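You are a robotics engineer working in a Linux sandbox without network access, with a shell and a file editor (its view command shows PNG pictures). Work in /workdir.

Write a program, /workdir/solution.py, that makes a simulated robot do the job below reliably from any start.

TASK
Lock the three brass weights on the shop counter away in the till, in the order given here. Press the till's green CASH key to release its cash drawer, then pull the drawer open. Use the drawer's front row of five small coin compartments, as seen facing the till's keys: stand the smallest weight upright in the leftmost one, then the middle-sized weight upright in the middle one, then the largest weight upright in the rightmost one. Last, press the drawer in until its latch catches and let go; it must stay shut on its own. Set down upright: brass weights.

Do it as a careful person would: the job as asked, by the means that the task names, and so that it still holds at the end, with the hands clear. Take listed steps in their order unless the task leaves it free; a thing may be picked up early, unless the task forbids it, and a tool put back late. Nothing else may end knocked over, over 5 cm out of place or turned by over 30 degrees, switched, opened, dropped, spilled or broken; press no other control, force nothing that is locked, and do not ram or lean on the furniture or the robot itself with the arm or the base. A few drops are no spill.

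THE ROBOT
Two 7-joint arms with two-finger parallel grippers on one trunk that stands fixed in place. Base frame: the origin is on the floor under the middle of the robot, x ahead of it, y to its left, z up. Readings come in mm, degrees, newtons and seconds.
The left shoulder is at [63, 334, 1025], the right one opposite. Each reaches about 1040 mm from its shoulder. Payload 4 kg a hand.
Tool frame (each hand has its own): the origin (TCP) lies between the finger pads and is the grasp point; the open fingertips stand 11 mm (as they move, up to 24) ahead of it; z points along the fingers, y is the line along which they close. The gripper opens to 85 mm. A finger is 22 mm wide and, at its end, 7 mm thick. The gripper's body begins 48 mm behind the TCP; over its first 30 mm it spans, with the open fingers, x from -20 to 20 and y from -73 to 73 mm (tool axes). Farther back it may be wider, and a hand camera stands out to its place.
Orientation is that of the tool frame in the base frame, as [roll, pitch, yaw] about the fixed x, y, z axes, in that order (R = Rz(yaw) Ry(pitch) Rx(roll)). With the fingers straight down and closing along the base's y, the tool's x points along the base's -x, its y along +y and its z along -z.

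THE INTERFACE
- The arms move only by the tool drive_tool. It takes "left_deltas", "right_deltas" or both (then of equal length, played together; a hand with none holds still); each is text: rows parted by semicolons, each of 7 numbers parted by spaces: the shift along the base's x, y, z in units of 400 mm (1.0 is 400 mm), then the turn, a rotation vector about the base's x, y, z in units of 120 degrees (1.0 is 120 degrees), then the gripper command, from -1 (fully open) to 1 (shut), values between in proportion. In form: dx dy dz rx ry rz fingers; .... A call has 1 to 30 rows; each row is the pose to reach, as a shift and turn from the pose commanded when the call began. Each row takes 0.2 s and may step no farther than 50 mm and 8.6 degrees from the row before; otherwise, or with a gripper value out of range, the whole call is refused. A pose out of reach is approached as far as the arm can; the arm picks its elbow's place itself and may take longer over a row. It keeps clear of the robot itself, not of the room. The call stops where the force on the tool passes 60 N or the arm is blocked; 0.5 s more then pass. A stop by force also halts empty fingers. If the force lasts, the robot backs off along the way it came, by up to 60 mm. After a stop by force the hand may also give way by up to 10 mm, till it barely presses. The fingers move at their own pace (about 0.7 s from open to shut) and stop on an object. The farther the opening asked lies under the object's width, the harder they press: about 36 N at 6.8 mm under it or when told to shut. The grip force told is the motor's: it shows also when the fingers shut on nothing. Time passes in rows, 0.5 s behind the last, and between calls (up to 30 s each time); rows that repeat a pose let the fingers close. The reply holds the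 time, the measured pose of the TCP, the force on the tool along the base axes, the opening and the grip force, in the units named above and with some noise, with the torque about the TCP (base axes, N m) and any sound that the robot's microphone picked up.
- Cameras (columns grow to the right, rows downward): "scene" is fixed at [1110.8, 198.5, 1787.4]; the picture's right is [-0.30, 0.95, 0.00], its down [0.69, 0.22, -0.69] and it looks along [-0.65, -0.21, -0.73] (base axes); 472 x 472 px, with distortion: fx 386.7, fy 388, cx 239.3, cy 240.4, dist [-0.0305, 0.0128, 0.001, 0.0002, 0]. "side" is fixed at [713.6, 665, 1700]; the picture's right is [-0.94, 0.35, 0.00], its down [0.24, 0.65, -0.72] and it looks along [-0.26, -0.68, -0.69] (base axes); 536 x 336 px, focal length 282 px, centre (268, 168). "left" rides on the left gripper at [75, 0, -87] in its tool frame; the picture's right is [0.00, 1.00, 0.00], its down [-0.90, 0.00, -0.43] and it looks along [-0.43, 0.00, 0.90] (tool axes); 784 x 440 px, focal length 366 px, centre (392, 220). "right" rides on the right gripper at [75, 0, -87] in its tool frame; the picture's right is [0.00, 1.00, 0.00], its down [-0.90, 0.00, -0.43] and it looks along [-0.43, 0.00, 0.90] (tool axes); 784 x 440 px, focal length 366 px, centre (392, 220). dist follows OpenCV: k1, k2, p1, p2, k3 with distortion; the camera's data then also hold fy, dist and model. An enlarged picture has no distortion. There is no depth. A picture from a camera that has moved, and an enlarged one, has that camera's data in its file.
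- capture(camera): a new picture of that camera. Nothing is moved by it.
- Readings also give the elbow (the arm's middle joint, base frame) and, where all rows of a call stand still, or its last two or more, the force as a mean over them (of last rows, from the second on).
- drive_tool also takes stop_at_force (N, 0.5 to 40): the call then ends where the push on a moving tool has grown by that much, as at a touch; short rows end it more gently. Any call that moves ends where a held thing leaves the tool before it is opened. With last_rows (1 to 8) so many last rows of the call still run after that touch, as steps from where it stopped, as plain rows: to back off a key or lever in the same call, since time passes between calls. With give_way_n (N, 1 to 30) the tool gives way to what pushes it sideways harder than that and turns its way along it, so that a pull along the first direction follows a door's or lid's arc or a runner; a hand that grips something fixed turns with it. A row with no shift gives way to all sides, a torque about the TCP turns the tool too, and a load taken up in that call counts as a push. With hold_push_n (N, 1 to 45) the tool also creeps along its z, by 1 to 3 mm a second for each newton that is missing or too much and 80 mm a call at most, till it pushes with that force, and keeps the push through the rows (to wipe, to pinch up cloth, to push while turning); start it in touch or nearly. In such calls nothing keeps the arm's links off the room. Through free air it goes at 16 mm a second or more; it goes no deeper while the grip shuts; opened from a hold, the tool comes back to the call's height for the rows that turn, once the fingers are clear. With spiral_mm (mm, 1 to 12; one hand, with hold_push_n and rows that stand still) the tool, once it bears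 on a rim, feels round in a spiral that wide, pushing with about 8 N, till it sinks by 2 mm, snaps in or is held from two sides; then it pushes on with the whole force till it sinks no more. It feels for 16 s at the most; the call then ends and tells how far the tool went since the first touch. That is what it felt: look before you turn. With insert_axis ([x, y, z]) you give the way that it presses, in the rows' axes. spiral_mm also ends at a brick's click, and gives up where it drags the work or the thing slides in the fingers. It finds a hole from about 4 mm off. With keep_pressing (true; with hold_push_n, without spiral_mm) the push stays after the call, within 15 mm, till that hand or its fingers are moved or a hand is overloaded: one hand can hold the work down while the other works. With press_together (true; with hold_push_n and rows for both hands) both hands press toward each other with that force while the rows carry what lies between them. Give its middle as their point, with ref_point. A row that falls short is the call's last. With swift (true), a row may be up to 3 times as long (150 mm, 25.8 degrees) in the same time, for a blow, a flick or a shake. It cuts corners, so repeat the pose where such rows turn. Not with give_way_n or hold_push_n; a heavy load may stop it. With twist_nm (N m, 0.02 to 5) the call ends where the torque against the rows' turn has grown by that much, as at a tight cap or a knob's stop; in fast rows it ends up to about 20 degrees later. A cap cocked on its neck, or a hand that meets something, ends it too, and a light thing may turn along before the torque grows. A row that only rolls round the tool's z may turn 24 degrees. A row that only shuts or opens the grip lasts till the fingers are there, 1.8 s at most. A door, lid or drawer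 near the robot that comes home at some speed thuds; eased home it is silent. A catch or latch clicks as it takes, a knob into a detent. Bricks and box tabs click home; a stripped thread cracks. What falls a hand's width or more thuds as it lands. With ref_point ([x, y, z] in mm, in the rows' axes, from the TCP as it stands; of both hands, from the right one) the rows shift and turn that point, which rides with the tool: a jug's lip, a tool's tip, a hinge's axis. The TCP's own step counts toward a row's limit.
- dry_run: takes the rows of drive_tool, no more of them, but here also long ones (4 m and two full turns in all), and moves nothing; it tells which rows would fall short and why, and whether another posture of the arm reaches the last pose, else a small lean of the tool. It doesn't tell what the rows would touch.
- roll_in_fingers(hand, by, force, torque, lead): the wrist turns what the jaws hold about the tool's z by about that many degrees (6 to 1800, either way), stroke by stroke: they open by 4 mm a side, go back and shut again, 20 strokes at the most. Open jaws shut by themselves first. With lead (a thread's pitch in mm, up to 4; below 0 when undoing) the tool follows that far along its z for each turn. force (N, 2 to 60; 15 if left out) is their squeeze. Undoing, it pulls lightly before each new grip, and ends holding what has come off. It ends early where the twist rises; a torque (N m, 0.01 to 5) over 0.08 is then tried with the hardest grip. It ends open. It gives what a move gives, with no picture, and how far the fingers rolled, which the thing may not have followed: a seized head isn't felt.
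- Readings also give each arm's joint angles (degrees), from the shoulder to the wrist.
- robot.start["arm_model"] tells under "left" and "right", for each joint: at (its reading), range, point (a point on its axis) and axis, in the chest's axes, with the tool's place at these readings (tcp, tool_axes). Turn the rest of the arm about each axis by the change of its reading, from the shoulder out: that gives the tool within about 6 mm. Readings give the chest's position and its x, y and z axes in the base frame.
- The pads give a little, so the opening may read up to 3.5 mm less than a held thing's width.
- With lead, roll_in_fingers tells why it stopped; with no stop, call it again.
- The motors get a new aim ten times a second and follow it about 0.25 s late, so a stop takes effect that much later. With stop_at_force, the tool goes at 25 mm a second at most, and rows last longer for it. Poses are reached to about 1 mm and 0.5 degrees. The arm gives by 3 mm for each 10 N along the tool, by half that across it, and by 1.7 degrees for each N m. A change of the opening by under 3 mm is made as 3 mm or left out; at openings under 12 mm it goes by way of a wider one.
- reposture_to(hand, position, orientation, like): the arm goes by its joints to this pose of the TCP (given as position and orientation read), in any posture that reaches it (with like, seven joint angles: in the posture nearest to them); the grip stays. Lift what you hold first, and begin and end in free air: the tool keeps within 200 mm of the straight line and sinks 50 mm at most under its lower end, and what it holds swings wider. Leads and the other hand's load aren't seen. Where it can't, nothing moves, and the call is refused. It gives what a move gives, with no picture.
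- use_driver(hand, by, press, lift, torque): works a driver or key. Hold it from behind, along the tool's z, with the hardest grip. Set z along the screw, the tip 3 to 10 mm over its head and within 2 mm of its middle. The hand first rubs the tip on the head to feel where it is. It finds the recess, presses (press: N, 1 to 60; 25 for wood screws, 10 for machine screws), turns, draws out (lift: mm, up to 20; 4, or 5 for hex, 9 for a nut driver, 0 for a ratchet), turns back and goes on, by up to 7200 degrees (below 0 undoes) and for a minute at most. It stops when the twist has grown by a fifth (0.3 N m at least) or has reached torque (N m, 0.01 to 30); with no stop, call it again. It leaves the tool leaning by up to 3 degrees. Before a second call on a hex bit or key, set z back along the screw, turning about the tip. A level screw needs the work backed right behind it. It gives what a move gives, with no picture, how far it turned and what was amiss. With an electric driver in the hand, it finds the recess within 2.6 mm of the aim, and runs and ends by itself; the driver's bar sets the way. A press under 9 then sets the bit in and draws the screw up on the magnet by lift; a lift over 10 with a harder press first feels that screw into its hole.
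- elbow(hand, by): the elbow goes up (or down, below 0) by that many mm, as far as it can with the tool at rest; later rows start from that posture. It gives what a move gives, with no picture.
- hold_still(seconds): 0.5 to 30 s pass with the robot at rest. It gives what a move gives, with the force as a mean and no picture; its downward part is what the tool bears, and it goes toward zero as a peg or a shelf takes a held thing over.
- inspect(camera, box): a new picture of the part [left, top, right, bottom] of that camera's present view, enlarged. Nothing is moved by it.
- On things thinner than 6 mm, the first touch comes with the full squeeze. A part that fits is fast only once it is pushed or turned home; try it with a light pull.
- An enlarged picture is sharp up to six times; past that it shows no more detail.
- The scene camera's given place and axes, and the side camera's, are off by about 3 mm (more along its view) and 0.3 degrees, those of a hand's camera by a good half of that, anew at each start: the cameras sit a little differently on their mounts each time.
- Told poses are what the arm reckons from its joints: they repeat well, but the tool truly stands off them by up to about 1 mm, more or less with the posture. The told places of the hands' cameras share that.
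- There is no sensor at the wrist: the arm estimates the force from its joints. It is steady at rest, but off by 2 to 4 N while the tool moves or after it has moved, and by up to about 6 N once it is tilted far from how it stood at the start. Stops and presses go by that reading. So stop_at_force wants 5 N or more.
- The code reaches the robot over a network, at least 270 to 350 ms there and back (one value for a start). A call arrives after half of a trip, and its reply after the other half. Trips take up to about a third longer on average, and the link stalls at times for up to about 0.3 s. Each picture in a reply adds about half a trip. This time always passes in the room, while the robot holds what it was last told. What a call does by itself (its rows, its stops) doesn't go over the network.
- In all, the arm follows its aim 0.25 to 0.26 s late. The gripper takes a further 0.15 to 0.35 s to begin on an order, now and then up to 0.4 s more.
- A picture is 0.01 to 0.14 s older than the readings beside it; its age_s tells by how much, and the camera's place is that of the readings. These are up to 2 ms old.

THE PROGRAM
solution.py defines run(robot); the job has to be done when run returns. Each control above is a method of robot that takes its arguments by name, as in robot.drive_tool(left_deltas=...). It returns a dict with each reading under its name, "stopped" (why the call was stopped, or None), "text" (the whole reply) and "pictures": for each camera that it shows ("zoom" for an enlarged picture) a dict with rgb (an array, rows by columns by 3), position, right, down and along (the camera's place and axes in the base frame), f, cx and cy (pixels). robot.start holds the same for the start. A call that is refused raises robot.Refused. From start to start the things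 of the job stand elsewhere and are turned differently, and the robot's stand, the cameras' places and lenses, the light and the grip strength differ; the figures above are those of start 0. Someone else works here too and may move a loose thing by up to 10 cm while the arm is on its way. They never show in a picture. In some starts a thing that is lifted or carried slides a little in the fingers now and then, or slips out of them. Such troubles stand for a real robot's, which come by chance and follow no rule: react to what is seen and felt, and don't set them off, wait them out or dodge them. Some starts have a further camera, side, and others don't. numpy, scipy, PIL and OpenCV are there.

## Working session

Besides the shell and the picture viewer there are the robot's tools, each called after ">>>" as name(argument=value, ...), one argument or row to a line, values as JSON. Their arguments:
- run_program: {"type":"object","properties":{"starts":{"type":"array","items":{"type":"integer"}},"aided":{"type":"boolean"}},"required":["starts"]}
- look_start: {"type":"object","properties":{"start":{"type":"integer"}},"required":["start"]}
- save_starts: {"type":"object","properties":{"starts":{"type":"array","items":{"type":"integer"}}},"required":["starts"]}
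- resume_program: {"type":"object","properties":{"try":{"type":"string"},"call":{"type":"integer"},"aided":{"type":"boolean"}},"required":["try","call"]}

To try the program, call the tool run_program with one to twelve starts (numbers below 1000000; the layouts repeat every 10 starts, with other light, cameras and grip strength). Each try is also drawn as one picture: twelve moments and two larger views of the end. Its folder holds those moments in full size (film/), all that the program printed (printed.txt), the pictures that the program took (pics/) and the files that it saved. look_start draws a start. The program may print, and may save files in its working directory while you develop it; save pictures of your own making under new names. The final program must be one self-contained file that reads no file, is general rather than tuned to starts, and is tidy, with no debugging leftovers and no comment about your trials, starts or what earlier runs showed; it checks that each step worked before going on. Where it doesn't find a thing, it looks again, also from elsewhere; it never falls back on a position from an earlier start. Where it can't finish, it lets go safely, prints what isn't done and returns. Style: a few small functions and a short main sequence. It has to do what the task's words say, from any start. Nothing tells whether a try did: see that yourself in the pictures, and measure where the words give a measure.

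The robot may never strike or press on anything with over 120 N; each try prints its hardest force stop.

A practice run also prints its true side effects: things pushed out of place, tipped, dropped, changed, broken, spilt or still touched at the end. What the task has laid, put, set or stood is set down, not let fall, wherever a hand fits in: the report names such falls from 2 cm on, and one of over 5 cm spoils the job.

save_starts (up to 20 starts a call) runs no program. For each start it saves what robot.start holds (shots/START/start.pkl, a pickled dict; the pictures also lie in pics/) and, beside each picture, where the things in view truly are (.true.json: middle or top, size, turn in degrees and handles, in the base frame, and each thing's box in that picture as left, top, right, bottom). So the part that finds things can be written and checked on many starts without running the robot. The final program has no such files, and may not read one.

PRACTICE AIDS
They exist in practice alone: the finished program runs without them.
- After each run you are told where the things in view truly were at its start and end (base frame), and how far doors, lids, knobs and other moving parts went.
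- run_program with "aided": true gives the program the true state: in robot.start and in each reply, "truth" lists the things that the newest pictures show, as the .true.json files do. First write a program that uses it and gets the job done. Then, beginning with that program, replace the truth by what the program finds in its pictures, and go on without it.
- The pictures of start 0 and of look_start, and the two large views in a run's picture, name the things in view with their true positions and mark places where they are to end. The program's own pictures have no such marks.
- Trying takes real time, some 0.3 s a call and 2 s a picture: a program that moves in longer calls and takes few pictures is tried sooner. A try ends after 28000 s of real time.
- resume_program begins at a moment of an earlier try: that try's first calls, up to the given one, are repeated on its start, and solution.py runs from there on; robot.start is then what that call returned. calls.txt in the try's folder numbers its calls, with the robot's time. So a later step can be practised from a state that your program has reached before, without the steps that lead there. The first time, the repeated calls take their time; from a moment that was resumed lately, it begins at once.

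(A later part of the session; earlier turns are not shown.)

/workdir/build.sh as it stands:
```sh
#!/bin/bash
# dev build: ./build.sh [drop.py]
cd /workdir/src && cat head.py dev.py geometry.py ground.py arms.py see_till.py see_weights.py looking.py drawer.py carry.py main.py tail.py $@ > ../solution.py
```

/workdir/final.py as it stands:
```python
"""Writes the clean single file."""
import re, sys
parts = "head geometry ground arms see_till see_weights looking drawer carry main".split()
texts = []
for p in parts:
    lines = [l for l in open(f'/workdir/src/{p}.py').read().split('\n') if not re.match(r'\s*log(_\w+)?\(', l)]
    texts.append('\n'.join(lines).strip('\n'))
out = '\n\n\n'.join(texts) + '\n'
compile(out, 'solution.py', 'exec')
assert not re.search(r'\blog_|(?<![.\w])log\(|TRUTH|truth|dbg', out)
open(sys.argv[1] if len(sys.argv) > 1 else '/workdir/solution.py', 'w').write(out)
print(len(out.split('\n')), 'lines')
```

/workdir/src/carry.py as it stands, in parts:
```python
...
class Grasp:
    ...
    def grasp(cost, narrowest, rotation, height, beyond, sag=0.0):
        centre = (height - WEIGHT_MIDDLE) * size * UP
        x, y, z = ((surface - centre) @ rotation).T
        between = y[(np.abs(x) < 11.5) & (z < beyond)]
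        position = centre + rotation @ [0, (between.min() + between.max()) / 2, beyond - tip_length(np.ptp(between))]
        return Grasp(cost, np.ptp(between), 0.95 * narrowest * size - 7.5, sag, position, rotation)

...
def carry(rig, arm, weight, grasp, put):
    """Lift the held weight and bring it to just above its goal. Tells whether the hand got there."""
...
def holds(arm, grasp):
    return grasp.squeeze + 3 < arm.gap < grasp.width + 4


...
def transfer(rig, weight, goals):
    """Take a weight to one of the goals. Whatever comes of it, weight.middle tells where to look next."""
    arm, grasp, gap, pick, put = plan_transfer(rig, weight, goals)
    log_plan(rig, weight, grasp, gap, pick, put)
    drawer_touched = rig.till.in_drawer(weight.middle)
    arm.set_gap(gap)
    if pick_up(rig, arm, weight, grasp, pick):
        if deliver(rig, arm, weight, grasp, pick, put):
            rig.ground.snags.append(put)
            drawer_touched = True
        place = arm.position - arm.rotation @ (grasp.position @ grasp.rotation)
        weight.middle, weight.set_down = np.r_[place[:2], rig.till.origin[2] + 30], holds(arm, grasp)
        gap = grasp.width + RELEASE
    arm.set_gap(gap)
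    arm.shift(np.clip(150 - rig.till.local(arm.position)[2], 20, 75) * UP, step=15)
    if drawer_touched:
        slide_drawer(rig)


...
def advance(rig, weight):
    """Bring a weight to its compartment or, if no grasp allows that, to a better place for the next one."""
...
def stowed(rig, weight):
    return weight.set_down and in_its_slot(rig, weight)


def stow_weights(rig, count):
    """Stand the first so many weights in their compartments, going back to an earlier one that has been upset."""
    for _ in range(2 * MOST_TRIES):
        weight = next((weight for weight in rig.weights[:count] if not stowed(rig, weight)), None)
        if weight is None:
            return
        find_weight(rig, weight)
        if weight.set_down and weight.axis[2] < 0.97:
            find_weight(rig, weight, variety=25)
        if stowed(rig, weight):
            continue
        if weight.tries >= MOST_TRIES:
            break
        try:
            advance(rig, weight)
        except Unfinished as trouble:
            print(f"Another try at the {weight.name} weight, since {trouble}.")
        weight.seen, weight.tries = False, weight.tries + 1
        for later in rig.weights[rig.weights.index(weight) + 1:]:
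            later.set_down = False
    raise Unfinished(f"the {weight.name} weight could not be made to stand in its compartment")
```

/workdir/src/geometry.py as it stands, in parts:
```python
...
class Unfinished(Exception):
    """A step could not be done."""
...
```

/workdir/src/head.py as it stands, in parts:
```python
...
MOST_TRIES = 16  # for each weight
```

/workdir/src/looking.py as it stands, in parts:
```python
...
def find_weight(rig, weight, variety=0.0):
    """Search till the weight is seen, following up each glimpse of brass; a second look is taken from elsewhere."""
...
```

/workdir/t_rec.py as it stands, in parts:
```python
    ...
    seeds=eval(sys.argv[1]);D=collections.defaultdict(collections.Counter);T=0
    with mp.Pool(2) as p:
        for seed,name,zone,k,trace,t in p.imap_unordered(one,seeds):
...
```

```bash
cd /workdir && python - <<'EOF'
p='src/carry.py';s=open(p).read()
s=s.replace('''        weight.middle, weight.set_down = np.r_[place[:2], rig.till.origin[2] + 30], holds(arm, grasp)
''','''        weight.middle, weight.axis = np.r_[place[:2], rig.till.origin[2] + 30], arm.rotation @ grasp.rotation[2]
        weight.set_down = holds(arm, grasp)
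''')
old=s[s.index('def stow_weights('):]
new='''def stow_weights(rig, count):
    """Stand the first so many weights in their compartments, going back to an earlier one that has been upset."""
    for _ in range(5 * MOST_TRIES):
        weight = next((weight for weight in rig.weights[:count] if not stowed(rig, weight)), None)
        if weight is None:
            return
        expected_axis = weight.axis
        find_weight(rig, weight)
        if weight.set_down and weight.axis @ expected_axis < 0.97:
            find_weight(rig, weight, variety=25)
        if stowed(rig, weight):
            continue
        if weight.tries >= MOST_TRIES:
            break
        try:
            advance(rig, weight)
        except Unfinished as trouble:
            print(f"Another try at the {weight.name} weight, since {trouble}.")
        weight.seen, weight.tries = False, weight.tries + 1
        for later in rig.weights[rig.weights.index(weight) + 1:]:
            later.set_down = False
    raise Unfinished(f"the {weight.name} weight could not be made to stand in its compartment")
'''
s=s.replace(old,new)
open(p,'w').write(s)
EOF
./build.sh && export OMP_NUM_THREADS=1 OPENBLAS_NUM_THREADS=1 && time python fake.py 0 4 8 2>&1 | cut -c1-260
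```

```text
== 0
chosen left 229 9.9 13.8 278 [212, 80]
chosen left 49 6.0 17.4 238 [486, 69]
PLAN small cost 3.5 w 25 gap 49 pick [121.6 241.4  36.8] tilt 12 x [ 0.7 -0.7  0.2] z [ 0.1 -0.1 -1. ] put [-131.   128.3   60. ] tilt 12 x [-0.  -1.   0.2] z [-0.  -0.2 -1. ]
carry [[122, 241, 37], [122, 241, 62], [118, 237, 112], [105, 220, 156], [88, 200, 195], [72, 162, 198], [46, 133, 189], [14, 115, 173], [-8, 100, 134], [-39, 93, 111], [-79, 98, 117], [-116, 119, 117], [-131, 128, 106]] lean 0
chosen left 109 10.8 13.8 298 [480, 573]
t 7 miss 0.0
chosen left 16 14.5 9.0 238 [387, 41]
chosen left 0 10.9 7.5 215 [1874, 28]
PLAN middle cost 1.8 w 31 gap 55 pick [104.  529.   37.3] tilt 0 x [0. 1. 0.] z [ 0.  0. -1.] put [-127.     0.    60.1] tilt 0 x [0. 1. 0.] z [ 0.  0. -1.]
carry [[104, 529, 37], [104, 529, 64], [142, 507, 73], [170, 463, 73], [167, 414, 81], [160, 362, 81], [159, 310, 82], [139, 261, 81], [122, 237, 104], [107, 220, 150], [90, 203, 196], [71, 159, 199], [37, 122, 190], [8, 105, 163], [-10, 90, 121], [-44, 56, 11
chosen right 17 7.5 9.0 321 [308, 677]
t 17 miss 0.0
chosen left 17 8.2 9.0 262 [380, 68]
chosen left 6 6.3 16.5 309 [656, 167]
PLAN large cost 3.5 w 42 gap 66 pick [102.6 444.2  50.2] tilt 22 x [ 0.2 -0.9  0.4] z [ 0.1 -0.4 -0.9] put [-133.6 -119.8   72.7] tilt 22 x [-0.2 -0.9  0.4] z [-0.1 -0.4 -0.9]
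carry [[103, 444, 50], [103, 444, 77], [139, 432, 91], [159, 385, 94], [159, 334, 94], [153, 283, 94], [130, 247, 95], [110, 235, 143], [93, 218, 190], [80, 186, 219], [59, 146, 210], [17, 124, 201], [-3, 108, 155], [-18, 78, 124], [-41, 31, 124], [-63, -13, 1
chosen left 112 10.8 13.8 300 [182, 718]
t 26 miss 0.0
== 4
chosen left 6 11.3 11.0 206 [348, 20]
chosen left 3 0.8 22.2 132 [224, 0]
PLAN small cost 3.5 w 25 gap 49 pick [123.7 213.3  36.8] tilt 12 x [ 0.   1.  -0.2] z [-0.  -0.2 -1. ] put [-130.1  121.8   60. ] tilt 12 x [ 0.3 -0.9 -0.2] z [-0.1  0.2 -1. ]
carry [[124, 213, 37], [124, 213, 64], [124, 213, 117], [113, 213, 155], [98, 209, 186], [87, 194, 198], [81, 175, 198], [74, 157, 198], [62, 142, 198], [48, 129, 189], [31, 120, 188], [17, 111, 160], [3, 101, 136], [-12, 92, 113], [-31, 89, 111], [-51, 88, 11
chosen left 0 13.5 9.0 264 [751, 277]
t 8 miss 0.0
chosen left 17 12.6 9.0 190 [675, 7]
chosen left 1 15.0 7.5 147 [2623, 0]
PLAN middle cost 1.8 w 31 gap 55 pick [103.9 499.9  37.3] tilt 0 x [-0. -1.  0.] z [ 0.  0. -1.] put [-127.    -0.    60.1] tilt 0 x [-0. -1.  0.] z [ 0.  0. -1.]
carry [[104, 500, 37], [104, 500, 64], [139, 471, 73], [169, 427, 73], [164, 378, 81], [160, 325, 81], [160, 288, 111], [148, 245, 109], [118, 219, 132], [98, 207, 180], [78, 168, 198], [48, 129, 191], [11, 106, 172], [-10, 90, 125], [-43, 57, 111], [-84, 28, 
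chosen left 1 13.6 9.0 318 [642, 335]
t 19 miss 0.0
chosen left 16 13.4 9.0 191 [677, 17]
chosen left 5 16.5 6.5 127 [2671, 0]
PLAN large cost 3.5 w 42 gap 66 pick [103.9 409.4  51.3] tilt 0 x [ 0.3 -1.   0. ] z [ 0.  0. -1.] put [-135.  -125.    73.8] tilt 0 x [ 0.3 -1.   0. ] z [ 0.  0. -1.]
carry [[104, 409, 51], [104, 409, 78], [141, 396, 94], [160, 347, 95], [160, 293, 95], [154, 259, 126], [130, 232, 140], [110, 219, 188], [91, 191, 220], [67, 148, 212], [26, 123, 203], [-1, 106, 166], [-15, 79, 125], [-39, 31, 125], [-62, -15, 131], [-86, -63
chosen left 698 10.7 13.8 371 [456, 345]
t 25 miss 0.0
== 8
chosen left 5 9.4 11.0 193 [341, 15]
chosen left 0 7.6 12.6 138 [243, 0]
PLAN small cost 3.5 w 25 gap 49 pick [123.7 214.8  36.8] tilt 12 x [ 0.   1.  -0.2] z [-0.  -0.2 -1. ] put [-131.   128.3   60. ] tilt 12 x [ 0.   1.  -0.2] z [-0.  -0.2 -1. ]
carry [[124, 215, 37], [124, 215, 62], [124, 215, 113], [104, 212, 158], [85, 194, 198], [65, 148, 198], [28, 122, 188], [4, 108, 147], [-22, 94, 111], [-70, 95, 117], [-114, 118, 117], [-131, 128, 106]] lean 0
chosen left 17 14.8 9.0 313 [722, 247]
t 7 miss 0.0
chosen left 16 14.7 9.0 177 [641, 5]
chosen left 1 14.2 7.5 166 [2605, 0]
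PLAN middle cost 1.8 w 31 gap 55 pick [103.9 501.3  37.3] tilt 0 x [-0. -1.  0.] z [ 0.  0. -1.] put [-127.    -0.    60.1] tilt 0 x [-0. -1.  0.] z [ 0.  0. -1.]
carry [[104, 501, 37], [104, 501, 64], [141, 478, 73], [169, 436, 73], [168, 387, 81], [160, 336, 81], [160, 294, 100], [152, 253, 118], [124, 222, 118], [104, 211, 166], [83, 186, 198], [60, 140, 198], [23, 111, 186], [-2, 98, 144], [-26, 74, 111], [-62, 40, 
chosen left 17 13.2 9.0 348 [562, 277]
t 15 miss 0.0
chosen left 17 14.5 9.0 170 [637, 14]
chosen left 5 16.9 6.5 152 [2462, 0]
PLAN large cost 3.5 w 42 gap 66 pick [103.9 412.2  51.3] tilt 0 x [ 0.3 -1.   0. ] z [ 0.  0. -1.] put [-135.  -125.    73.8] tilt 0 x [ 0.3 -1.   0. ] z [ 0.  0. -1.]
carry [[104, 412, 51], [104, 412, 78], [141, 396, 95], [160, 347, 95], [160, 293, 95], [154, 259, 126], [131, 232, 139], [110, 219, 188], [91, 191, 220], [68, 149, 212], [26, 123, 203], [-1, 106, 166], [-15, 79, 125], [-39, 31, 125], [-62, -14, 131], [-86, -62
chosen left 489 10.7 13.8 388 [365, 270]
t 21 miss 0.0
real	1m12.737s
user	1m11.825s
sys	0m0.840s
```

```bash
cd /workdir && sed -i 's/mp.Pool(2)/mp.Pool(int(os.environ.get("NP",2)))/' t_rec.py && export OMP_NUM_THREADS=1 OPENBLAS_NUM_THREADS=1 && (NP=1 nohup nice python t_rec.py "range(40,180)" 3 > my/rec1.txt 2>&1 &) ; sleep 5
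```

```text
(no output)
```

>>> run_program(
  starts=[40,41,42,43,44,45,46,47,48,49,33],
  aided=true,
)

```text
start 40: the program ran to its end; ended at 453 s after 148 calls; force stops 0; side effects: none; picture: runs/019_start40/film.png
truly, at the start (base frame, mm): till cash key middle [667.0, -289.0, 1034.0], slid to -0.0 (shut 0.0, open 2.0); till cash drawer middle [715.0, -170.0, 916.0], slid to 0.0 (shut 0.0, open 300.0); small brass weight middle [670.0, 69.0, 897.0], turned 90.0 degrees; left till coin slot top [632.0, -45.0, 903.0], turned -90.0 degrees; middle brass weight middle [650.0, 359.0, 902.0], turned 90.0 degrees; large brass weight middle [650.0, 269.0, 910.0], turned 90.0 degrees; right till coin slot top [632.0, -295.0, 903.0], turned -90.0 degrees
truly, at the end (base frame, mm): till cash key middle [667.0, -289.0, 1034.0], slid to -0.0 (shut 0.0, open 2.0); till cash drawer middle [715.0, -170.0, 916.0], slid to -0.0 (shut 0.0, open 300.0); small brass weight middle [636.0, -43.0, 920.0], turned 55.0 degrees; middle brass weight middle [640.0, -169.0, 925.0], turned 90.0 degrees; large brass weight middle [631.0, -295.0, 933.0], turned 60.0 degrees; till one key middle [690.0, -145.0, 1041.0], slid to -0.0 (shut 0.0, open 2.0); till five key middle [713.0, -169.0, 1048.0], slid to -0.0 (shut 0.0, open 2.0); till void key middle [736.0, -289.0, 1056.0], slid to -0.0 (shut 0.0, open 2.0); rubber stamp middle [640.0, 169.0, 919.0], turned 90.0 degrees
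truly, parts that move: till cash key slides from 0 (shut) to 2 (open) mm: -0 at the start, -0 to 1.4 on the way, -0 at the end; till cash drawer slides from 0 (shut) to 300 (open) mm: 0 at the start, 0 to 219.5 on the way, -0 at the end; till five key slides from 0 (shut) to 2 (open) mm: -0 at the start, -0 to -0 on the way, -0 at the end; till one key slides from 0 (shut) to 2 (open) mm: -0 at the start, -0 to -0 on the way, -0 at the end; till void key slides from 0 (shut) to 2 (open) mm: -0 at the start, -0 to -0 on the way, -0 at the end; shop counter fourth drawer slides from 0 (shut) to 340 (open) mm: 0 at the start, 0 to 0 on the way, 0 at the end; shop counter third drawer slides from 0 (shut) to 340 (open) mm: 0 at the start, 0 to 0 on the way, 0 at the end

start 41: the program ran to its end; ended at 446 s after 152 calls; force stops 0; side effects: none; picture: runs/019_start41/film.png
truly, at the start (base frame, mm): till cash key middle [717.0, -339.0, 1034.0], slid to -0.0 (shut 0.0, open 2.0); till cash drawer middle [765.0, -220.0, 916.0], slid to 0.0 (shut 0.0, open 300.0); small brass weight middle [720.0, 10.0, 897.0], turned 90.0 degrees; middle brass weight middle [700.0, 300.0, 902.0], turned 90.0 degrees; third till coin slot top [682.0, -220.0, 903.0], turned -90.0 degrees; large brass weight middle [700.0, 210.0, 910.0], turned 90.0 degrees
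truly, at the end (base frame, mm): till cash key middle [717.0, -339.0, 1034.0], slid to -0.0 (shut 0.0, open 2.0); till cash drawer middle [765.0, -220.0, 916.0], slid to -0.0 (shut 0.0, open 300.0); small brass weight middle [686.0, -94.0, 920.0], turned 58.0 degrees; middle brass weight middle [686.0, -219.0, 925.0], turned 44.0 degrees; third till coin slot top [683.0, -220.0, 903.0], turned -90.0 degrees; large brass weight middle [681.0, -346.0, 933.0], turned 60.0 degrees; right till coin slot top [683.0, -345.0, 903.0], turned -90.0 degrees; till one key middle [740.0, -195.0, 1041.0], slid to -0.0 (shut 0.0, open 2.0); till five key middle [763.0, -219.0, 1048.0], slid to -0.0 (shut 0.0, open 2.0); till void key middle [786.0, -339.0, 1056.0], slid to -0.0 (shut 0.0, open 2.0); rubber stamp middle [690.0, 110.0, 919.0], turned 90.0 degrees
truly, parts that move: till cash key slides from 0 (shut) to 2 (open) mm: -0 at the start, -0 to 1.4 on the way, -0 at the end; till cash drawer slides from 0 (shut) to 300 (open) mm: 0 at the start, 0 to 219.3 on the way, -0 at the end; till one key slides from 0 (shut) to 2 (open) mm: -0 at the start, -0 to -0 on the way, -0 at the end; till five key slides from 0 (shut) to 2 (open) mm: -0 at the start, -0 to -0 on the way, -0 at the end; till void key slides from 0 (shut) to 2 (open) mm: -0 at the start, -0 to -0 on the way, -0 at the end; shop counter fourth drawer slides from 0 (shut) to 340 (open) mm: 0 at the start, 0 to 0 on the way, 0 at the end; shop counter third drawer slides from 0 (shut) to 340 (open) mm: 0 at the start, 0 to 0 on the way, 0 at the end

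start 42: the program ran to its end; ended at 514 s after 175 calls; force stops 0; side effects: none; picture: runs/019_start42/film.png
truly, at the start (base frame, mm): till cash key middle [617.0, -289.0, 1034.0], slid to -0.0 (shut 0.0, open 2.0); till cash drawer middle [665.0, -170.0, 916.0], slid to 0.0 (shut 0.0, open 300.0); small brass weight middle [620.0, 83.0, 897.0], turned 90.0 degrees; middle brass weight middle [600.0, 373.0, 902.0], turned 90.0 degrees; large brass weight middle [600.0, 283.0, 910.0], turned 90.0 degrees; till one key middle [640.0, -145.0, 1041.0], slid to -0.0 (shut 0.0, open 2.0); till five key middle [663.0, -169.0, 1048.0], slid to -0.0 (shut 0.0, open 2.0); rubber stamp middle [590.0, 183.0, 919.0], turned 90.0 degrees
truly, at the end (base frame, mm): till cash key middle [617.0, -289.0, 1034.0], slid to -0.0 (shut 0.0, open 2.0); till cash drawer middle [665.0, -170.0, 916.0], slid to -0.0 (shut 0.0, open 300.0); small brass weight middle [586.0, -46.0, 920.0], turned 90.0 degrees; middle brass weight middle [590.0, -171.0, 925.0], turned 90.0 degrees; large brass weight middle [586.0, -297.0, 933.0], turned 90.0 degrees; till one key middle [640.0, -145.0, 1041.0], slid to -0.0 (shut 0.0, open 2.0); till five key middle [663.0, -169.0, 1048.0], slid to -0.0 (shut 0.0, open 2.0); till void key middle [686.0, -289.0, 1056.0], slid to -0.0 (shut 0.0, open 2.0); rubber stamp middle [590.0, 183.0, 919.0], turned 90.0 degrees
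truly, parts that move: till cash key slides from 0 (shut) to 2 (open) mm: -0 at the start, -0 to 1.6 on the way, -0 at the end; till cash drawer slides from 0 (shut) to 300 (open) mm: 0 at the start, 0 to 219.3 on the way, -0 at the end; till one key slides from 0 (shut) to 2 (open) mm: -0 at the start, -0 to -0 on the way, -0 at the end; till five key slides from 0 (shut) to 2 (open) mm: -0 at the start, -0 to -0 on the way, -0 at the end; till void key slides from 0 (shut) to 2 (open) mm: -0 at the start, -0 to -0 on the way, -0 at the end; shop counter fourth drawer slides from 0 (shut) to 340 (open) mm: 0 at the start, 0 to 0 on the way, 0 at the end; shop counter third drawer slides from 0 (shut) to 340 (open) mm: 0 at the start, 0 to 0 on the way, 0 at the end

start 43: the program ran to its end; ended at 467 s after 154 calls; force stops 0; side effects: none; picture: runs/019_start43/film.png
truly, at the start (base frame, mm): till cash key middle [667.0, -339.0, 1034.0], slid to -0.0 (shut 0.0, open 2.0); till cash drawer middle [715.0, -220.0, 916.0], slid to 0.0 (shut 0.0, open 300.0); small brass weight middle [670.0, 150.0, 897.0], turned 90.0 degrees; left till coin slot top [632.0, -95.0, 903.0], turned -90.0 degrees; middle brass weight middle [650.0, 440.0, 902.0], turned 90.0 degrees; third till coin slot top [632.0, -220.0, 903.0], turned -90.0 degrees; large brass weight middle [650.0, 350.0, 910.0], turned 90.0 degrees
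truly, at the end (base frame, mm): till cash key middle [667.0, -339.0, 1034.0], slid to -0.0 (shut 0.0, open 2.0); till cash drawer middle [715.0, -220.0, 916.0], slid to -0.0 (shut 0.0, open 300.0); small brass weight middle [635.0, -97.0, 920.0], turned 90.0 degrees; middle brass weight middle [631.0, -221.0, 925.0], turned 44.0 degrees; large brass weight middle [632.0, -347.0, 933.0], turned 61.0 degrees; till one key middle [690.0, -195.0, 1041.0], slid to -0.0 (shut 0.0, open 2.0); till five key middle [713.0, -219.0, 1048.0], slid to -0.0 (shut 0.0, open 2.0); till void key middle [736.0, -339.0, 1056.0], slid to -0.0 (shut 0.0, open 2.0)
truly, parts that move: till cash key slides from 0 (shut) to 2 (open) mm: -0 at the start, -0 to 1.4 on the way, -0 at the end; till cash drawer slides from 0 (shut) to 300 (open) mm: 0 at the start, 0 to 219.1 on the way, -0 at the end; till five key slides from 0 (shut) to 2 (open) mm: -0 at the start, -0 to -0 on the way, -0 at the end; till one key slides from 0 (shut) to 2 (open) mm: -0 at the start, -0 to -0 on the way, -0 at the end; till void key slides from 0 (shut) to 2 (open) mm: -0 at the start, -0 to -0 on the way, -0 at the end; shop counter fourth drawer slides from 0 (shut) to 340 (open) mm: 0 at the start, 0 to 0 on the way, 0 at the end; shop counter third drawer slides from 0 (shut) to 340 (open) mm: 0 at the start, 0 to 0 on the way, 0 at the end

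start 44: the program ran to its end; ended at 772 s after 268 calls; force stops 0; side effects: none; picture: runs/019_start44/film.png
truly, at the start (base frame, mm): till cash key middle [676.0, 267.0, 1034.0], slid to -0.0 (shut 0.0, open 2.0); till cash drawer middle [626.0, 385.0, 916.0], slid to 0.0 (shut 0.0, open 300.0); small brass weight middle [445.0, 502.0, 897.0], turned 135.0 degrees; middle brass weight middle [226.0, 693.0, 902.0], turned 135.0 degrees; large brass weight middle [290.0, 629.0, 910.0], turned 135.0 degrees; till one key middle [590.0, 385.0, 1041.0], slid to -0.0 (shut 0.0, open 2.0); till five key middle [624.0, 385.0, 1048.0], slid to -0.0 (shut 0.0, open 2.0); rubber stamp middle [354.0, 552.0, 919.0], turned 135.0 degrees
truly, at the end (base frame, mm): till cash key middle [676.0, 267.0, 1034.0], slid to -0.0 (shut 0.0, open 2.0); till cash drawer middle [626.0, 385.0, 916.0], slid to -0.0 (shut 0.0, open 300.0); small brass weight middle [483.0, 417.0, 920.0], turned -53.0 degrees; middle brass weight middle [572.0, 325.0, 925.0], turned -75.0 degrees; large brass weight middle [658.0, 237.0, 933.0], turned 135.0 degrees; till one key middle [590.0, 385.0, 1041.0], slid to -0.0 (shut 0.0, open 2.0); till five key middle [624.0, 385.0, 1048.0], slid to -0.0 (shut 0.0, open 2.0); till void key middle [725.0, 316.0, 1056.0], slid to -0.0 (shut 0.0, open 2.0); rubber stamp middle [354.0, 552.0, 919.0], turned 135.0 degrees
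truly, parts that move: till cash key slides from 0 (shut) to 2 (open) mm: -0 at the start, -0 to 1.5 on the way, -0 at the end; till cash drawer slides from 0 (shut) to 300 (open) mm: 0 at the start, 0 to 219.9 on the way, -0 at the end; till one key slides from 0 (shut) to 2 (open) mm: -0 at the start, -0 to -0 on the way, -0 at the end; till five key slides from 0 (shut) to 2 (open) mm: -0 at the start, -0 to -0 on the way, -0 at the end; till void key slides from 0 (shut) to 2 (open) mm: -0 at the start, -0 to -0 on the way, -0 at the end; shop counter fourth drawer slides from 0 (shut) to 340 (open) mm: 0 at the start, 0 to 0 on the way, 0 at the end; next customer button slides from 0 (shut) to 4 (open) mm: -0 at the start, -0 to -0 on the way, -0 at the end

start 45: the program ran to its end; ended at 467 s after 156 calls; force stops 0; side effects: none; picture: runs/019_start45/film.png
truly, at the start (base frame, mm): till cash key middle [667.0, -289.0, 1034.0], slid to -0.0 (shut 0.0, open 2.0); till cash drawer middle [715.0, -170.0, 916.0], slid to 0.0 (shut 0.0, open 300.0); small brass weight middle [670.0, 162.0, 897.0], turned 90.0 degrees; middle brass weight middle [650.0, 452.0, 902.0], turned 90.0 degrees; large brass weight middle [650.0, 362.0, 910.0], turned 90.0 degrees
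truly, at the end (base frame, mm): till cash key middle [667.0, -289.0, 1034.0], slid to -0.0 (shut 0.0, open 2.0); till cash drawer middle [715.0, -170.0, 916.0], slid to -0.0 (shut 0.0, open 300.0); small brass weight middle [635.0, -45.0, 920.0], turned 90.0 degrees; middle brass weight middle [639.0, -169.0, 925.0], turned 59.0 degrees; large brass weight middle [631.0, -295.0, 933.0], turned 60.0 degrees; till one key middle [690.0, -145.0, 1041.0], slid to -0.0 (shut 0.0, open 2.0); till five key middle [713.0, -169.0, 1048.0], slid to -0.0 (shut 0.0, open 2.0); till void key middle [736.0, -289.0, 1056.0], slid to -0.0 (shut 0.0, open 2.0)
truly, parts that move: till cash key slides from 0 (shut) to 2 (open) mm: -0 at the start, -0 to 2 on the way, -0 at the end; till cash drawer slides from 0 (shut) to 300 (open) mm: 0 at the start, 0 to 221.9 on the way, -0 at the end; till five key slides from 0 (shut) to 2 (open) mm: -0 at the start, -0 to -0 on the way, -0 at the end; till one key slides from 0 (shut) to 2 (open) mm: -0 at the start, -0 to -0 on the way, -0 at the end; till void key slides from 0 (shut) to 2 (open) mm: -0 at the start, -0 to -0 on the way, -0 at the end; shop counter fourth drawer slides from 0 (shut) to 340 (open) mm: 0 at the start, 0 to 0 on the way, 0 at the end; shop counter third drawer slides from 0 (shut) to 340 (open) mm: 0 at the start, 0 to 0 on the way, 0 at the end

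start 46: the program ran to its end; ended at 523 s after 173 calls; force stops 0; side effects: none; picture: runs/019_start46/film.png
truly, at the start (base frame, mm): till cash key middle [717.0, -389.0, 1034.0], slid to -0.0 (shut 0.0, open 2.0); till cash drawer middle [765.0, -270.0, 916.0], slid to 0.0 (shut 0.0, open 300.0); small brass weight middle [720.0, 113.0, 897.0], turned 90.0 degrees; middle brass weight middle [700.0, 403.0, 902.0], turned 90.0 degrees; large brass weight middle [700.0, 313.0, 910.0], turned 90.0 degrees
truly, at the end (base frame, mm): till cash key middle [717.0, -389.0, 1034.0], slid to -0.0 (shut 0.0, open 2.0); till cash drawer middle [765.0, -270.0, 916.0], slid to -0.0 (shut 0.0, open 300.0); small brass weight middle [686.0, -145.0, 920.0], turned 89.0 degrees; middle brass weight middle [681.0, -271.0, 925.0], turned 44.0 degrees; large brass weight middle [690.0, -397.0, 933.0], turned 75.0 degrees; till one key middle [740.0, -245.0, 1041.0], slid to -0.0 (shut 0.0, open 2.0); till five key middle [763.0, -269.0, 1048.0], slid to -0.0 (shut 0.0, open 2.0); till void key middle [786.0, -389.0, 1056.0], slid to -0.0 (shut 0.0, open 2.0)
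truly, parts that move: till cash key slides from 0 (shut) to 2 (open) mm: -0 at the start, -0 to 1.5 on the way, -0 at the end; till cash drawer slides from 0 (shut) to 300 (open) mm: 0 at the start, 0 to 219.9 on the way, -0 at the end; till one key slides from 0 (shut) to 2 (open) mm: -0 at the start, -0 to -0 on the way, -0 at the end; till five key slides from 0 (shut) to 2 (open) mm: -0 at the start, -0 to -0 on the way, -0 at the end; till void key slides from 0 (shut) to 2 (open) mm: -0 at the start, -0 to -0 on the way, -0 at the end; shop counter fourth drawer slides from 0 (shut) to 340 (open) mm: 0 at the start, 0 to 0 on the way, 0 at the end; shop counter third drawer slides from 0 (shut) to 340 (open) mm: 0 at the start, 0 to 0 on the way, 0 at the end

start 47: the program ran to its end; ended at 484 s after 156 calls; force stops 0; side effects: none; picture: runs/019_start47/film.png
truly, at the start (base frame, mm): till cash key middle [617.0, -289.0, 1034.0], slid to -0.0 (shut 0.0, open 2.0); till cash drawer middle [665.0, -170.0, 916.0], slid to 0.0 (shut 0.0, open 300.0); small brass weight middle [620.0, 238.0, 897.0], turned 90.0 degrees; middle brass weight middle [600.0, 528.0, 902.0], turned 90.0 degrees; large brass weight middle [600.0, 438.0, 910.0], turned 90.0 degrees; till one key middle [640.0, -145.0, 1041.0], slid to -0.0 (shut 0.0, open 2.0); till five key middle [663.0, -169.0, 1048.0], slid to -0.0 (shut 0.0, open 2.0); till void key middle [686.0, -289.0, 1056.0], slid to -0.0 (shut 0.0, open 2.0)
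truly, at the end (base frame, mm): till cash key middle [617.0, -289.0, 1034.0], slid to -0.0 (shut 0.0, open 2.0); till cash drawer middle [665.0, -170.0, 916.0], slid to -0.0 (shut 0.0, open 300.0); small brass weight middle [586.0, -45.0, 920.0], turned 90.0 degrees; middle brass weight middle [590.0, -171.0, 925.0], turned 89.0 degrees; large brass weight middle [585.0, -296.0, 933.0], turned 75.0 degrees; till one key middle [640.0, -145.0, 1041.0], slid to -0.0 (shut 0.0, open 2.0); till five key middle [663.0, -169.0, 1048.0], slid to -0.0 (shut 0.0, open 2.0); till void key middle [686.0, -289.0, 1056.0], slid to -0.0 (shut 0.0, open 2.0)
truly, parts that move: till cash key slides from 0 (shut) to 2 (open) mm: -0 at the start, -0 to 1.4 on the way, -0 at the end; till cash drawer slides from 0 (shut) to 300 (open) mm: 0 at the start, 0 to 220.1 on the way, -0 at the end; till one key slides from 0 (shut) to 2 (open) mm: -0 at the start, -0 to -0 on the way, -0 at the end; till five key slides from 0 (shut) to 2 (open) mm: -0 at the start, -0 to -0 on the way, -0 at the end; till void key slides from 0 (shut) to 2 (open) mm: -0 at the start, -0 to -0 on the way, -0 at the end; shop counter fourth drawer slides from 0 (shut) to 340 (open) mm: 0 at the start, 0 to 0 on the way, 0 at the end; shop counter third drawer slides from 0 (shut) to 340 (open) mm: 0 at the start, 0 to 0 on the way, 0 at the end

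start 48: the program ran to its end; ended at 490 s after 169 calls; force stops 0; side effects: none; picture: runs/019_start48/film.png
truly, at the start (base frame, mm): till cash key middle [747.0, 267.0, 1034.0], slid to -0.0 (shut 0.0, open 2.0); till cash drawer middle [697.0, 385.0, 916.0], slid to 0.0 (shut 0.0, open 300.0); small brass weight middle [515.0, 503.0, 897.0], turned 135.0 degrees; middle brass weight middle [296.0, 694.0, 902.0], turned 135.0 degrees; large brass weight middle [359.0, 631.0, 910.0], turned 135.0 degrees; till one key middle [661.0, 385.0, 1041.0], slid to -0.0 (shut 0.0, open 2.0); rubber stamp middle [423.0, 553.0, 919.0], turned 135.0 degrees; till five key middle [694.0, 385.0, 1048.0], slid to -0.0 (shut 0.0, open 2.0)
truly, at the end (base frame, mm): till cash key middle [747.0, 267.0, 1034.0], slid to -0.0 (shut 0.0, open 2.0); till cash drawer middle [697.0, 385.0, 916.0], slid to -0.0 (shut 0.0, open 300.0); small brass weight middle [553.0, 417.0, 920.0], turned 135.0 degrees; middle brass weight middle [644.0, 332.0, 925.0], turned 130.0 degrees; large brass weight middle [728.0, 234.0, 933.0], turned -129.0 degrees; till one key middle [661.0, 385.0, 1041.0], slid to -0.0 (shut 0.0, open 2.0); till five key middle [694.0, 385.0, 1048.0], slid to -0.0 (shut 0.0, open 2.0); till void key middle [795.0, 316.0, 1056.0], slid to -0.0 (shut 0.0, open 2.0); rubber stamp middle [423.0, 553.0, 919.0], turned 135.0 degrees
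truly, parts that move: till cash key slides from 0 (shut) to 2 (open) mm: -0 at the start, -0 to 1.3 on the way, -0 at the end; till cash drawer slides from 0 (shut) to 300 (open) mm: 0 at the start, 0 to 220.2 on the way, -0 at the end; till one key slides from 0 (shut) to 2 (open) mm: -0 at the start, -0 to -0 on the way, -0 at the end; till five key slides from 0 (shut) to 2 (open) mm: -0 at the start, -0 to -0 on the way, -0 at the end; till void key slides from 0 (shut) to 2 (open) mm: -0 at the start, -0 to -0 on the way, -0 at the end; shop counter fourth drawer slides from 0 (shut) to 340 (open) mm: 0 at the start, 0 to 0 on the way, 0 at the end

start 49: the program ran to its end; ended at 488 s after 156 calls; force stops 0; side effects: none; picture: runs/019_start49/film.png
truly, at the start (base frame, mm): till cash key middle [617.0, -389.0, 1034.0], slid to -0.0 (shut 0.0, open 2.0); till cash drawer middle [665.0, -270.0, 916.0], slid to 0.0 (shut 0.0, open 300.0); small brass weight middle [620.0, 105.0, 897.0], turned 90.0 degrees; middle brass weight middle [600.0, 395.0, 902.0], turned 90.0 degrees; large brass weight middle [600.0, 305.0, 910.0], turned 90.0 degrees; rubber stamp middle [590.0, 205.0, 919.0], turned 90.0 degrees; order card middle [670.0, 495.0, 881.0], turned -90.0 degrees
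truly, at the end (base frame, mm): till cash key middle [617.0, -389.0, 1034.0], slid to -0.0 (shut 0.0, open 2.0); till cash drawer middle [665.0, -270.0, 916.0], slid to -0.0 (shut 0.0, open 300.0); small brass weight middle [586.0, -145.0, 920.0], turned 90.0 degrees; left till coin slot top [583.0, -145.0, 903.0], turned -90.0 degrees; middle brass weight middle [591.0, -271.0, 925.0], turned 76.0 degrees; large brass weight middle [583.0, -394.0, 933.0], turned 60.0 degrees; till one key middle [640.0, -245.0, 1041.0], slid to -0.0 (shut 0.0, open 2.0); till five key middle [663.0, -269.0, 1048.0], slid to -0.0 (shut 0.0, open 2.0); till void key middle [686.0, -389.0, 1056.0], slid to -0.0 (shut 0.0, open 2.0)
truly, parts that move: till cash key slides from 0 (shut) to 2 (open) mm: -0 at the start, -0 to 1.6 on the way, -0 at the end; till cash drawer slides from 0 (shut) to 300 (open) mm: 0 at the start, 0 to 220.7 on the way, -0 at the end; till one key slides from 0 (shut) to 2 (open) mm: -0 at the start, -0 to -0 on the way, -0 at the end; till five key slides from 0 (shut) to 2 (open) mm: -0 at the start, -0 to -0 on the way, -0 at the end; till void key slides from 0 (shut) to 2 (open) mm: -0 at the start, -0 to -0 on the way, -0 at the end; shop counter fourth drawer slides from 0 (shut) to 340 (open) mm: 0 at the start, 0 to 0 on the way, 0 at the end; shop counter third drawer slides from 0 (shut) to 340 (open) mm: 0 at the start, 0 to 0 on the way, 0 at the end

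start 33: the program ran to its end; ended at 588 s after 200 calls; force stops 0; side effects: none; picture: runs/019_start33/film.png
truly, at the start (base frame, mm): till cash key middle [667.0, -339.0, 1034.0], slid to -0.0 (shut 0.0, open 2.0); till cash drawer middle [715.0, -220.0, 916.0], slid to 0.0 (shut 0.0, open 300.0); small brass weight middle [670.0, 150.0, 897.0], turned 90.0 degrees; left till coin slot top [632.0, -95.0, 903.0], turned -90.0 degrees; middle brass weight middle [650.0, 440.0, 902.0], turned 90.0 degrees; third till coin slot top [632.0, -220.0, 903.0], turned -90.0 degrees; large brass weight middle [650.0, 350.0, 910.0], turned 90.0 degrees
truly, at the end (base frame, mm): till cash key middle [667.0, -339.0, 1034.0], slid to -0.0 (shut 0.0, open 2.0); till cash drawer middle [715.0, -220.0, 916.0], slid to -0.0 (shut 0.0, open 300.0); small brass weight middle [636.0, -96.0, 920.0], turned 91.0 degrees; middle brass weight middle [636.0, -221.0, 925.0], turned -33.0 degrees; large brass weight middle [631.0, -346.0, 933.0], turned 67.0 degrees; till one key middle [690.0, -195.0, 1041.0], slid to -0.0 (shut 0.0, open 2.0); till five key middle [713.0, -219.0, 1048.0], slid to -0.0 (shut 0.0, open 2.0); till void key middle [736.0, -339.0, 1056.0], slid to -0.0 (shut 0.0, open 2.0)
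truly, parts that move: till cash key slides from 0 (shut) to 2 (open) mm: -0 at the start, -0 to 1.4 on the way, -0 at the end; till cash drawer slides from 0 (shut) to 300 (open) mm: 0 at the start, 0 to 219.7 on the way, -0 at the end; till five key slides from 0 (shut) to 2 (open) mm: -0 at the start, -0 to -0 on the way, -0 at the end; till one key slides from 0 (shut) to 2 (open) mm: -0 at the start, -0 to -0 on the way, -0 at the end; till void key slides from 0 (shut) to 2 (open) mm: -0 at the start, -0 to -0 on the way, -0 at the end; shop counter fourth drawer slides from 0 (shut) to 340 (open) mm: 0 at the start, 0 to 0 on the way, 0 at the end; shop counter third drawer slides from 0 (shut) to 340 (open) mm: 0 at the start, 0 to 0 on the way, 0 at the end
```

```bash
cd /workdir && cat brief.py | head -30; for s in 42 44 46 48 33; do python brief.py 019_start$s | grep -v "no plan there is no room" | uniq -c | cut -c1-230; done; cat runs/019_*/printed.txt
```

```text
import sys,re,glob
for pat in sys.argv[1:]:
  for d in sorted(glob.glob(f'runs/{pat}*')):
    print('==',d); last=None
    for l in open(d+'/log.txt'):
        l=l.rstrip()
        if l.startswith('TILLERR') or l.startswith(('DROP','DRAG','refused','no plan')): print(' ',l[:110])
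        elif l.startswith('PLAN'):
            m=re.match(r'PLAN (\w+) cost (\S+) w (\d+) gap (\d+) pick (\[.*?\]) tilt (\d+).*put (\[.*?\]) tilt (\d+)',l)
            f=lambda s:[round(float(x)) for x in s[1:-1].split()]
            print('  PLAN',m[1],'w',m[3],'g',m[4],f(m[5]),m[6],'->',f(m[7]),m[8])
        elif l.startswith('LOOK'):
            items=re.findall(r'(\w+) at (\[.*?\]) lean (\d+)(?: ERR (\[.*?\]) true (\S+))?',l); out=[]
            for n,p,le,e,t in items:
                err=[float(x) for x in e[1:-1].split()] if e else [0,0,0]
                if (int(le)>0 or max(abs(err[0]),abs(err[1]))>2.5 or (t and t!='0')) and (n,p) not in (last or []): out.append(f"{n}{[round(float(x)) for x in p[1:-1].split()]} lean {le}/{t} err {err}")
            last=[(n,p) for n,p,*_ in items]
            m=re.search(r'out (\S+) (\S+)',l)
            if m[2]!='None' and abs(float(m[1])-float(m[2]))>3: out.append(f'OUT {m[1]}/{m[2]}')
            print('  look',''.join(n[0] for n,*_ in items),*out)
        elif l.startswith('there'):
            q=float(l.split()[-1])
            if q<0.8: print(' ',l[:50])
        elif l.startswith('landed'):
            v=[float(x) for x in re.search(r'\[(.*?)\]',l)[1].split()]
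            if abs(v[2])>3 or 'False' in l: print(' ',l)
        elif l.startswith('out') and 'False' in l or l.startswith('home') and 'False' in l: print(' ',l)
        elif l.startswith('  drive') and re.search('left the tool|out of reach|blocked|passed|thud|short',l): print('   !',l[8:60],l[l.index("['") if "['" in l else l.index('["'):][:130])
    print('  printed:',open(d+'/printed.txt').read()[-300:].strip())
      1 == runs/019_start42
      1   TILLERR [ 0.8  1.3 -0.9]
      1   look sml small[124, 254, 14] lean 0/0 err [1.3, 2.8, -0.6] middle[102, 545, 17] lean 0/0 err [-0.9, 3.7, -1.2]
      1   look sml small[125, 254, 14] lean 0/0 err [1.5, 2.7, -0.6] large[103, 454, 24] lean 0/0 err [-0.5, 2.7, -1.4]
      1   PLAN small w 25 g 49 [125, 258, 37] 12 -> [-130, 128, 60] 12
      1   look sml
      1   look sml middle[104, 544, 17] lean 0/0 err [0.2, 2.7, -1.2] large[104, 454, 24] lean 0/0 err [0.8, 2.8, -1.4]
      1   PLAN middle w 31 g 55 [104, 544, 37] 0 -> [-126, 0, 60] 0
      1    ! left 30 [ 586.2   28.3 1073.6] gap 22.7 0.0 F [1.6,  ['heard: thud', 'stopped in row 21 (left hand): the held thing left the tool; the commanded pose is now the measured one']
      1   look sml middle[108, 218, 17] lean 0/0 err [1.2, 2.7, -1.2]
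      1   PLAN middle w 31 g 55 [108, 222, 37] 12 -> [-126, 3, 60] 12
      1   landed [ 0.7 -0.5  4.4] True
      1   look sml
      1   look sml large[104, 454, 24] lean 0/0 err [0.3, 2.6, -1.4]
      1   PLAN large w 42 g 66 [104, 457, 50] 12 -> [-130, -122, 74] 12
      1   landed [ 0.4 -0.8  8.7] True
      1   look sml
      1   printed: 
      1 == runs/019_start44
      1   TILLERR [-0.8 -0.9 -0.3]
      2   look sml
      1   PLAN small w 25 g 49 [126, 214, 37] 12 -> [-129, 122, 60] 12
      1    ! left 30 [ 434.2  493.4 1041.8] gap 16.5 0.1 F [1.0,  ['stopped in row 7 (left hand): the held thing left the tool; the commanded pose is now the measured one']
      1   look ml
      1   look sml small[160, 194, 12] lean 90/90 err [0.4, -0.3, 0.0]
      1   PLAN small w 35 g 59 [163, 208, 26] 45 -> [160, 236, 31] 15
      1   look sml small[162, 231, 12] lean 90/90 err [0.9, -0.2, 0.0]
      1   PLAN small w 25 g 33 [152, 237, 28] 15 -> [244, 410, 28] 15
      1   look sml small[249, 400, 12] lean 90/90 err [0.5, -0.1, 0.0]
      1   PLAN small w 25 g 33 [239, 417, 27] 42 -> [223, 427, 34] 48
      1   look sml
      1   PLAN small w 25 g 49 [230, 441, 33] 0 -> [-130, 125, 56] 0
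      2   look sml
      1   PLAN middle w 31 g 55 [105, 501, 37] 0 -> [-126, 0, 60] 0
      1    ! left 30 [406.1 590.9 964.8] gap 20.0 0.1 F [-0.5, 0. ['stopped in row 12 (left hand): the held thing left the tool; the commanded pose is now the measured one']
      1   look sml middle[167, 392, 16] lean 90/90 err [0.1, -0.3, 0.2]
      1   PLAN middle w 17 g 41 [171, 431, 28] 45 -> [-124, 11, 80] 45
      2   look sml
      1   PLAN large w 42 g 66 [105, 412, 51] 0 -> [-134, -125, 74] 0
      1   look sml
      1   printed: 
      1 == runs/019_start46
      1   TILLERR [ 2.1 -1.  -1.1]
      1   look s
      2   look sml
      1   PLAN small w 25 g 49 [120, 387, 37] 12 -> [-131, 128, 60] 12
      1   there [-28.8  20.6] 0.0
      1   look sml
      1   PLAN small w 25 g 49 [66, 371, 37] 12 -> [-131, 128, 60] 12
      2   look sml
      1   PLAN middle w 31 g 55 [99, 680, 41] 22 -> [-133, 6, 64] 22
      2   look sml
      1   PLAN large w 42 g 66 [99, 594, 47] 40 -> [-127, -116, 70] 40
      1   look sml
      1   printed: 
      1 == runs/019_start48
      1   TILLERR [-1.3 -0.8  1.5]
      2   look sml
      1   PLAN small w 25 g 49 [126, 215, 37] 12 -> [-131, 128, 60] 12
      2   look sml
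      1   PLAN middle w 31 g 55 [107, 502, 37] 0 -> [-127, 0, 60] 0
      2   look sml
      1   PLAN large w 42 g 66 [107, 412, 51] 0 -> [-135, -125, 74] 0
      1    ! left 30 [ 435.2  614.3 1010.5] gap 33.2 0.0 F [0.7,  ['stopped in row 7 (left hand): the held thing left the tool; the commanded pose is now the measured one']
      1   look sml large[105, 428, 21] lean 90/90 err [0.3, 0.5, 2.5]
      1   PLAN large w 42 g 66 [96, 450, 30] 50 -> [-130, -117, 70] 40
      1   there [-1.  0.] 0.7995705363653399
      1   look sml
      1   printed: 
      1 == runs/019_start33
      1   TILLERR [ 0.6 -0.4 -0.2]
      1   look s
      2   look sml
      1   PLAN small w 25 g 49 [124, 374, 37] 12 -> [-131, 128, 60] 12
      2   look sml
      1   PLAN middle w 31 g 55 [103, 664, 37] 12 -> [-130, 3, 60] 12
      1   there [-23.3  27.3] 0.0
      1   look sml
      1   PLAN middle w 31 g 55 [144, 631, 37] 12 -> [-130, 3, 60] 12
      1   landed [ 0.4 -0.3  6.8] True
      1   look sl
      2   look sml
      1   PLAN large w 42 g 66 [102, 579, 49] 32 -> [-133, -118, 72] 32
      1    ! left 30 [667.9  56.7 976.5] gap 33.2 0.1 F [1.1, -1. ['stopped in row 17 (left hand): the held thing left the tool; the commanded pose is now the measured one']
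      1   look sml
      1   PLAN large w 42 g 66 [120, 344, 49] 32 -> [-133, -118, 72] 32
      1   look sml
      1   printed: 
```

```bash
cd /workdir && cat my/rec1.txt | cut -c1-300; pgrep -af t_rec
```

```text
61 middle top 9 ([162, 220], 278) DRAG ([181, 231], 278) DRAG ([195, 231], 278) DRAG ([197, 235], 278) DRAG ([197, 231], 278) DRAG ([199, 234], 278)
81 small coin 4 ([-154, 115], 332) DRAG ([-142, 122], 332) w1.0+8r ([-35, -39], 195) w1.0+8r ([70, 250], 180) w0.6+24r ([-131, 125], 'up')
83 large coin 4 ([-142, -123], 176) DRAG ([-128, -123], 176) w0.6+4r ([-35, -39], 180) w1.0+8l ([110, 360], 'up') w1.0+24l ([-135, -125], 'up')
86 large coin 4 ([-148, -58], 5) DRAG ([-144, -65], 5) w0.6+4r ([-35, -39], 172) w1.0+4r ([110, 380], 'up') w1.0+24r ([-135, -125], 'up')
89 large coin 9 ([-131, 62], 198) DRAG ([-127, 62], 198) DRAG ([-123, 60], 198) DRAG ([-127, 60], 198) DRAG ([-124, 62], 198) DRAG ([-127, 60], 198)
126 small top 5 ([75, 199], 339) DRAG ([86, 218], 339) DRAG ([97, 237], 339) w1.0+8l ([70, 410], 240) w1.0+24l ([110, 380], 'up') w1.0+24l ([-131, 125], 'up')
131 middle top 4 ([142, 221], 216) DRAG ([164, 221], 216) w1.5+8l ([220, 440], 210) w1.0+8l ([210, 480], 'up') w1.0+24l ([-135, 0], 'up')
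140 middle coin 4 ([-120, -5], 337) w1.0+4l ([120, 240], 240) w1.5+24l ([150, 280], 210) w1.0+8r ([100, 240], 'up') w1.0+24l ([-131, 0], 'up')
141 middle coin 4 ([-151, -7], 69) DRAG ([-129, -7], 69) w1.0+8r ([-35, 39], 172) w1.0+8l ([220, 440], 120) w1.0+24l ([-135, 0], 'up')
146 large coin 9 ([-139, 65], 25) DRAG ([-135, 65], 25) DRAG ([-131, 65], 25) DRAG ([-135, 65], 25) DRAG ([-131, 63], 25) DRAG ([-135, 65], 25)
```

```bash
cd /workdir && python final.py && cp solution.py old/clean_v2.py && python -m pyflakes solution.py 2>&1 | head
```

```text
1493 lines
python3.13: No module named pyflakes
```

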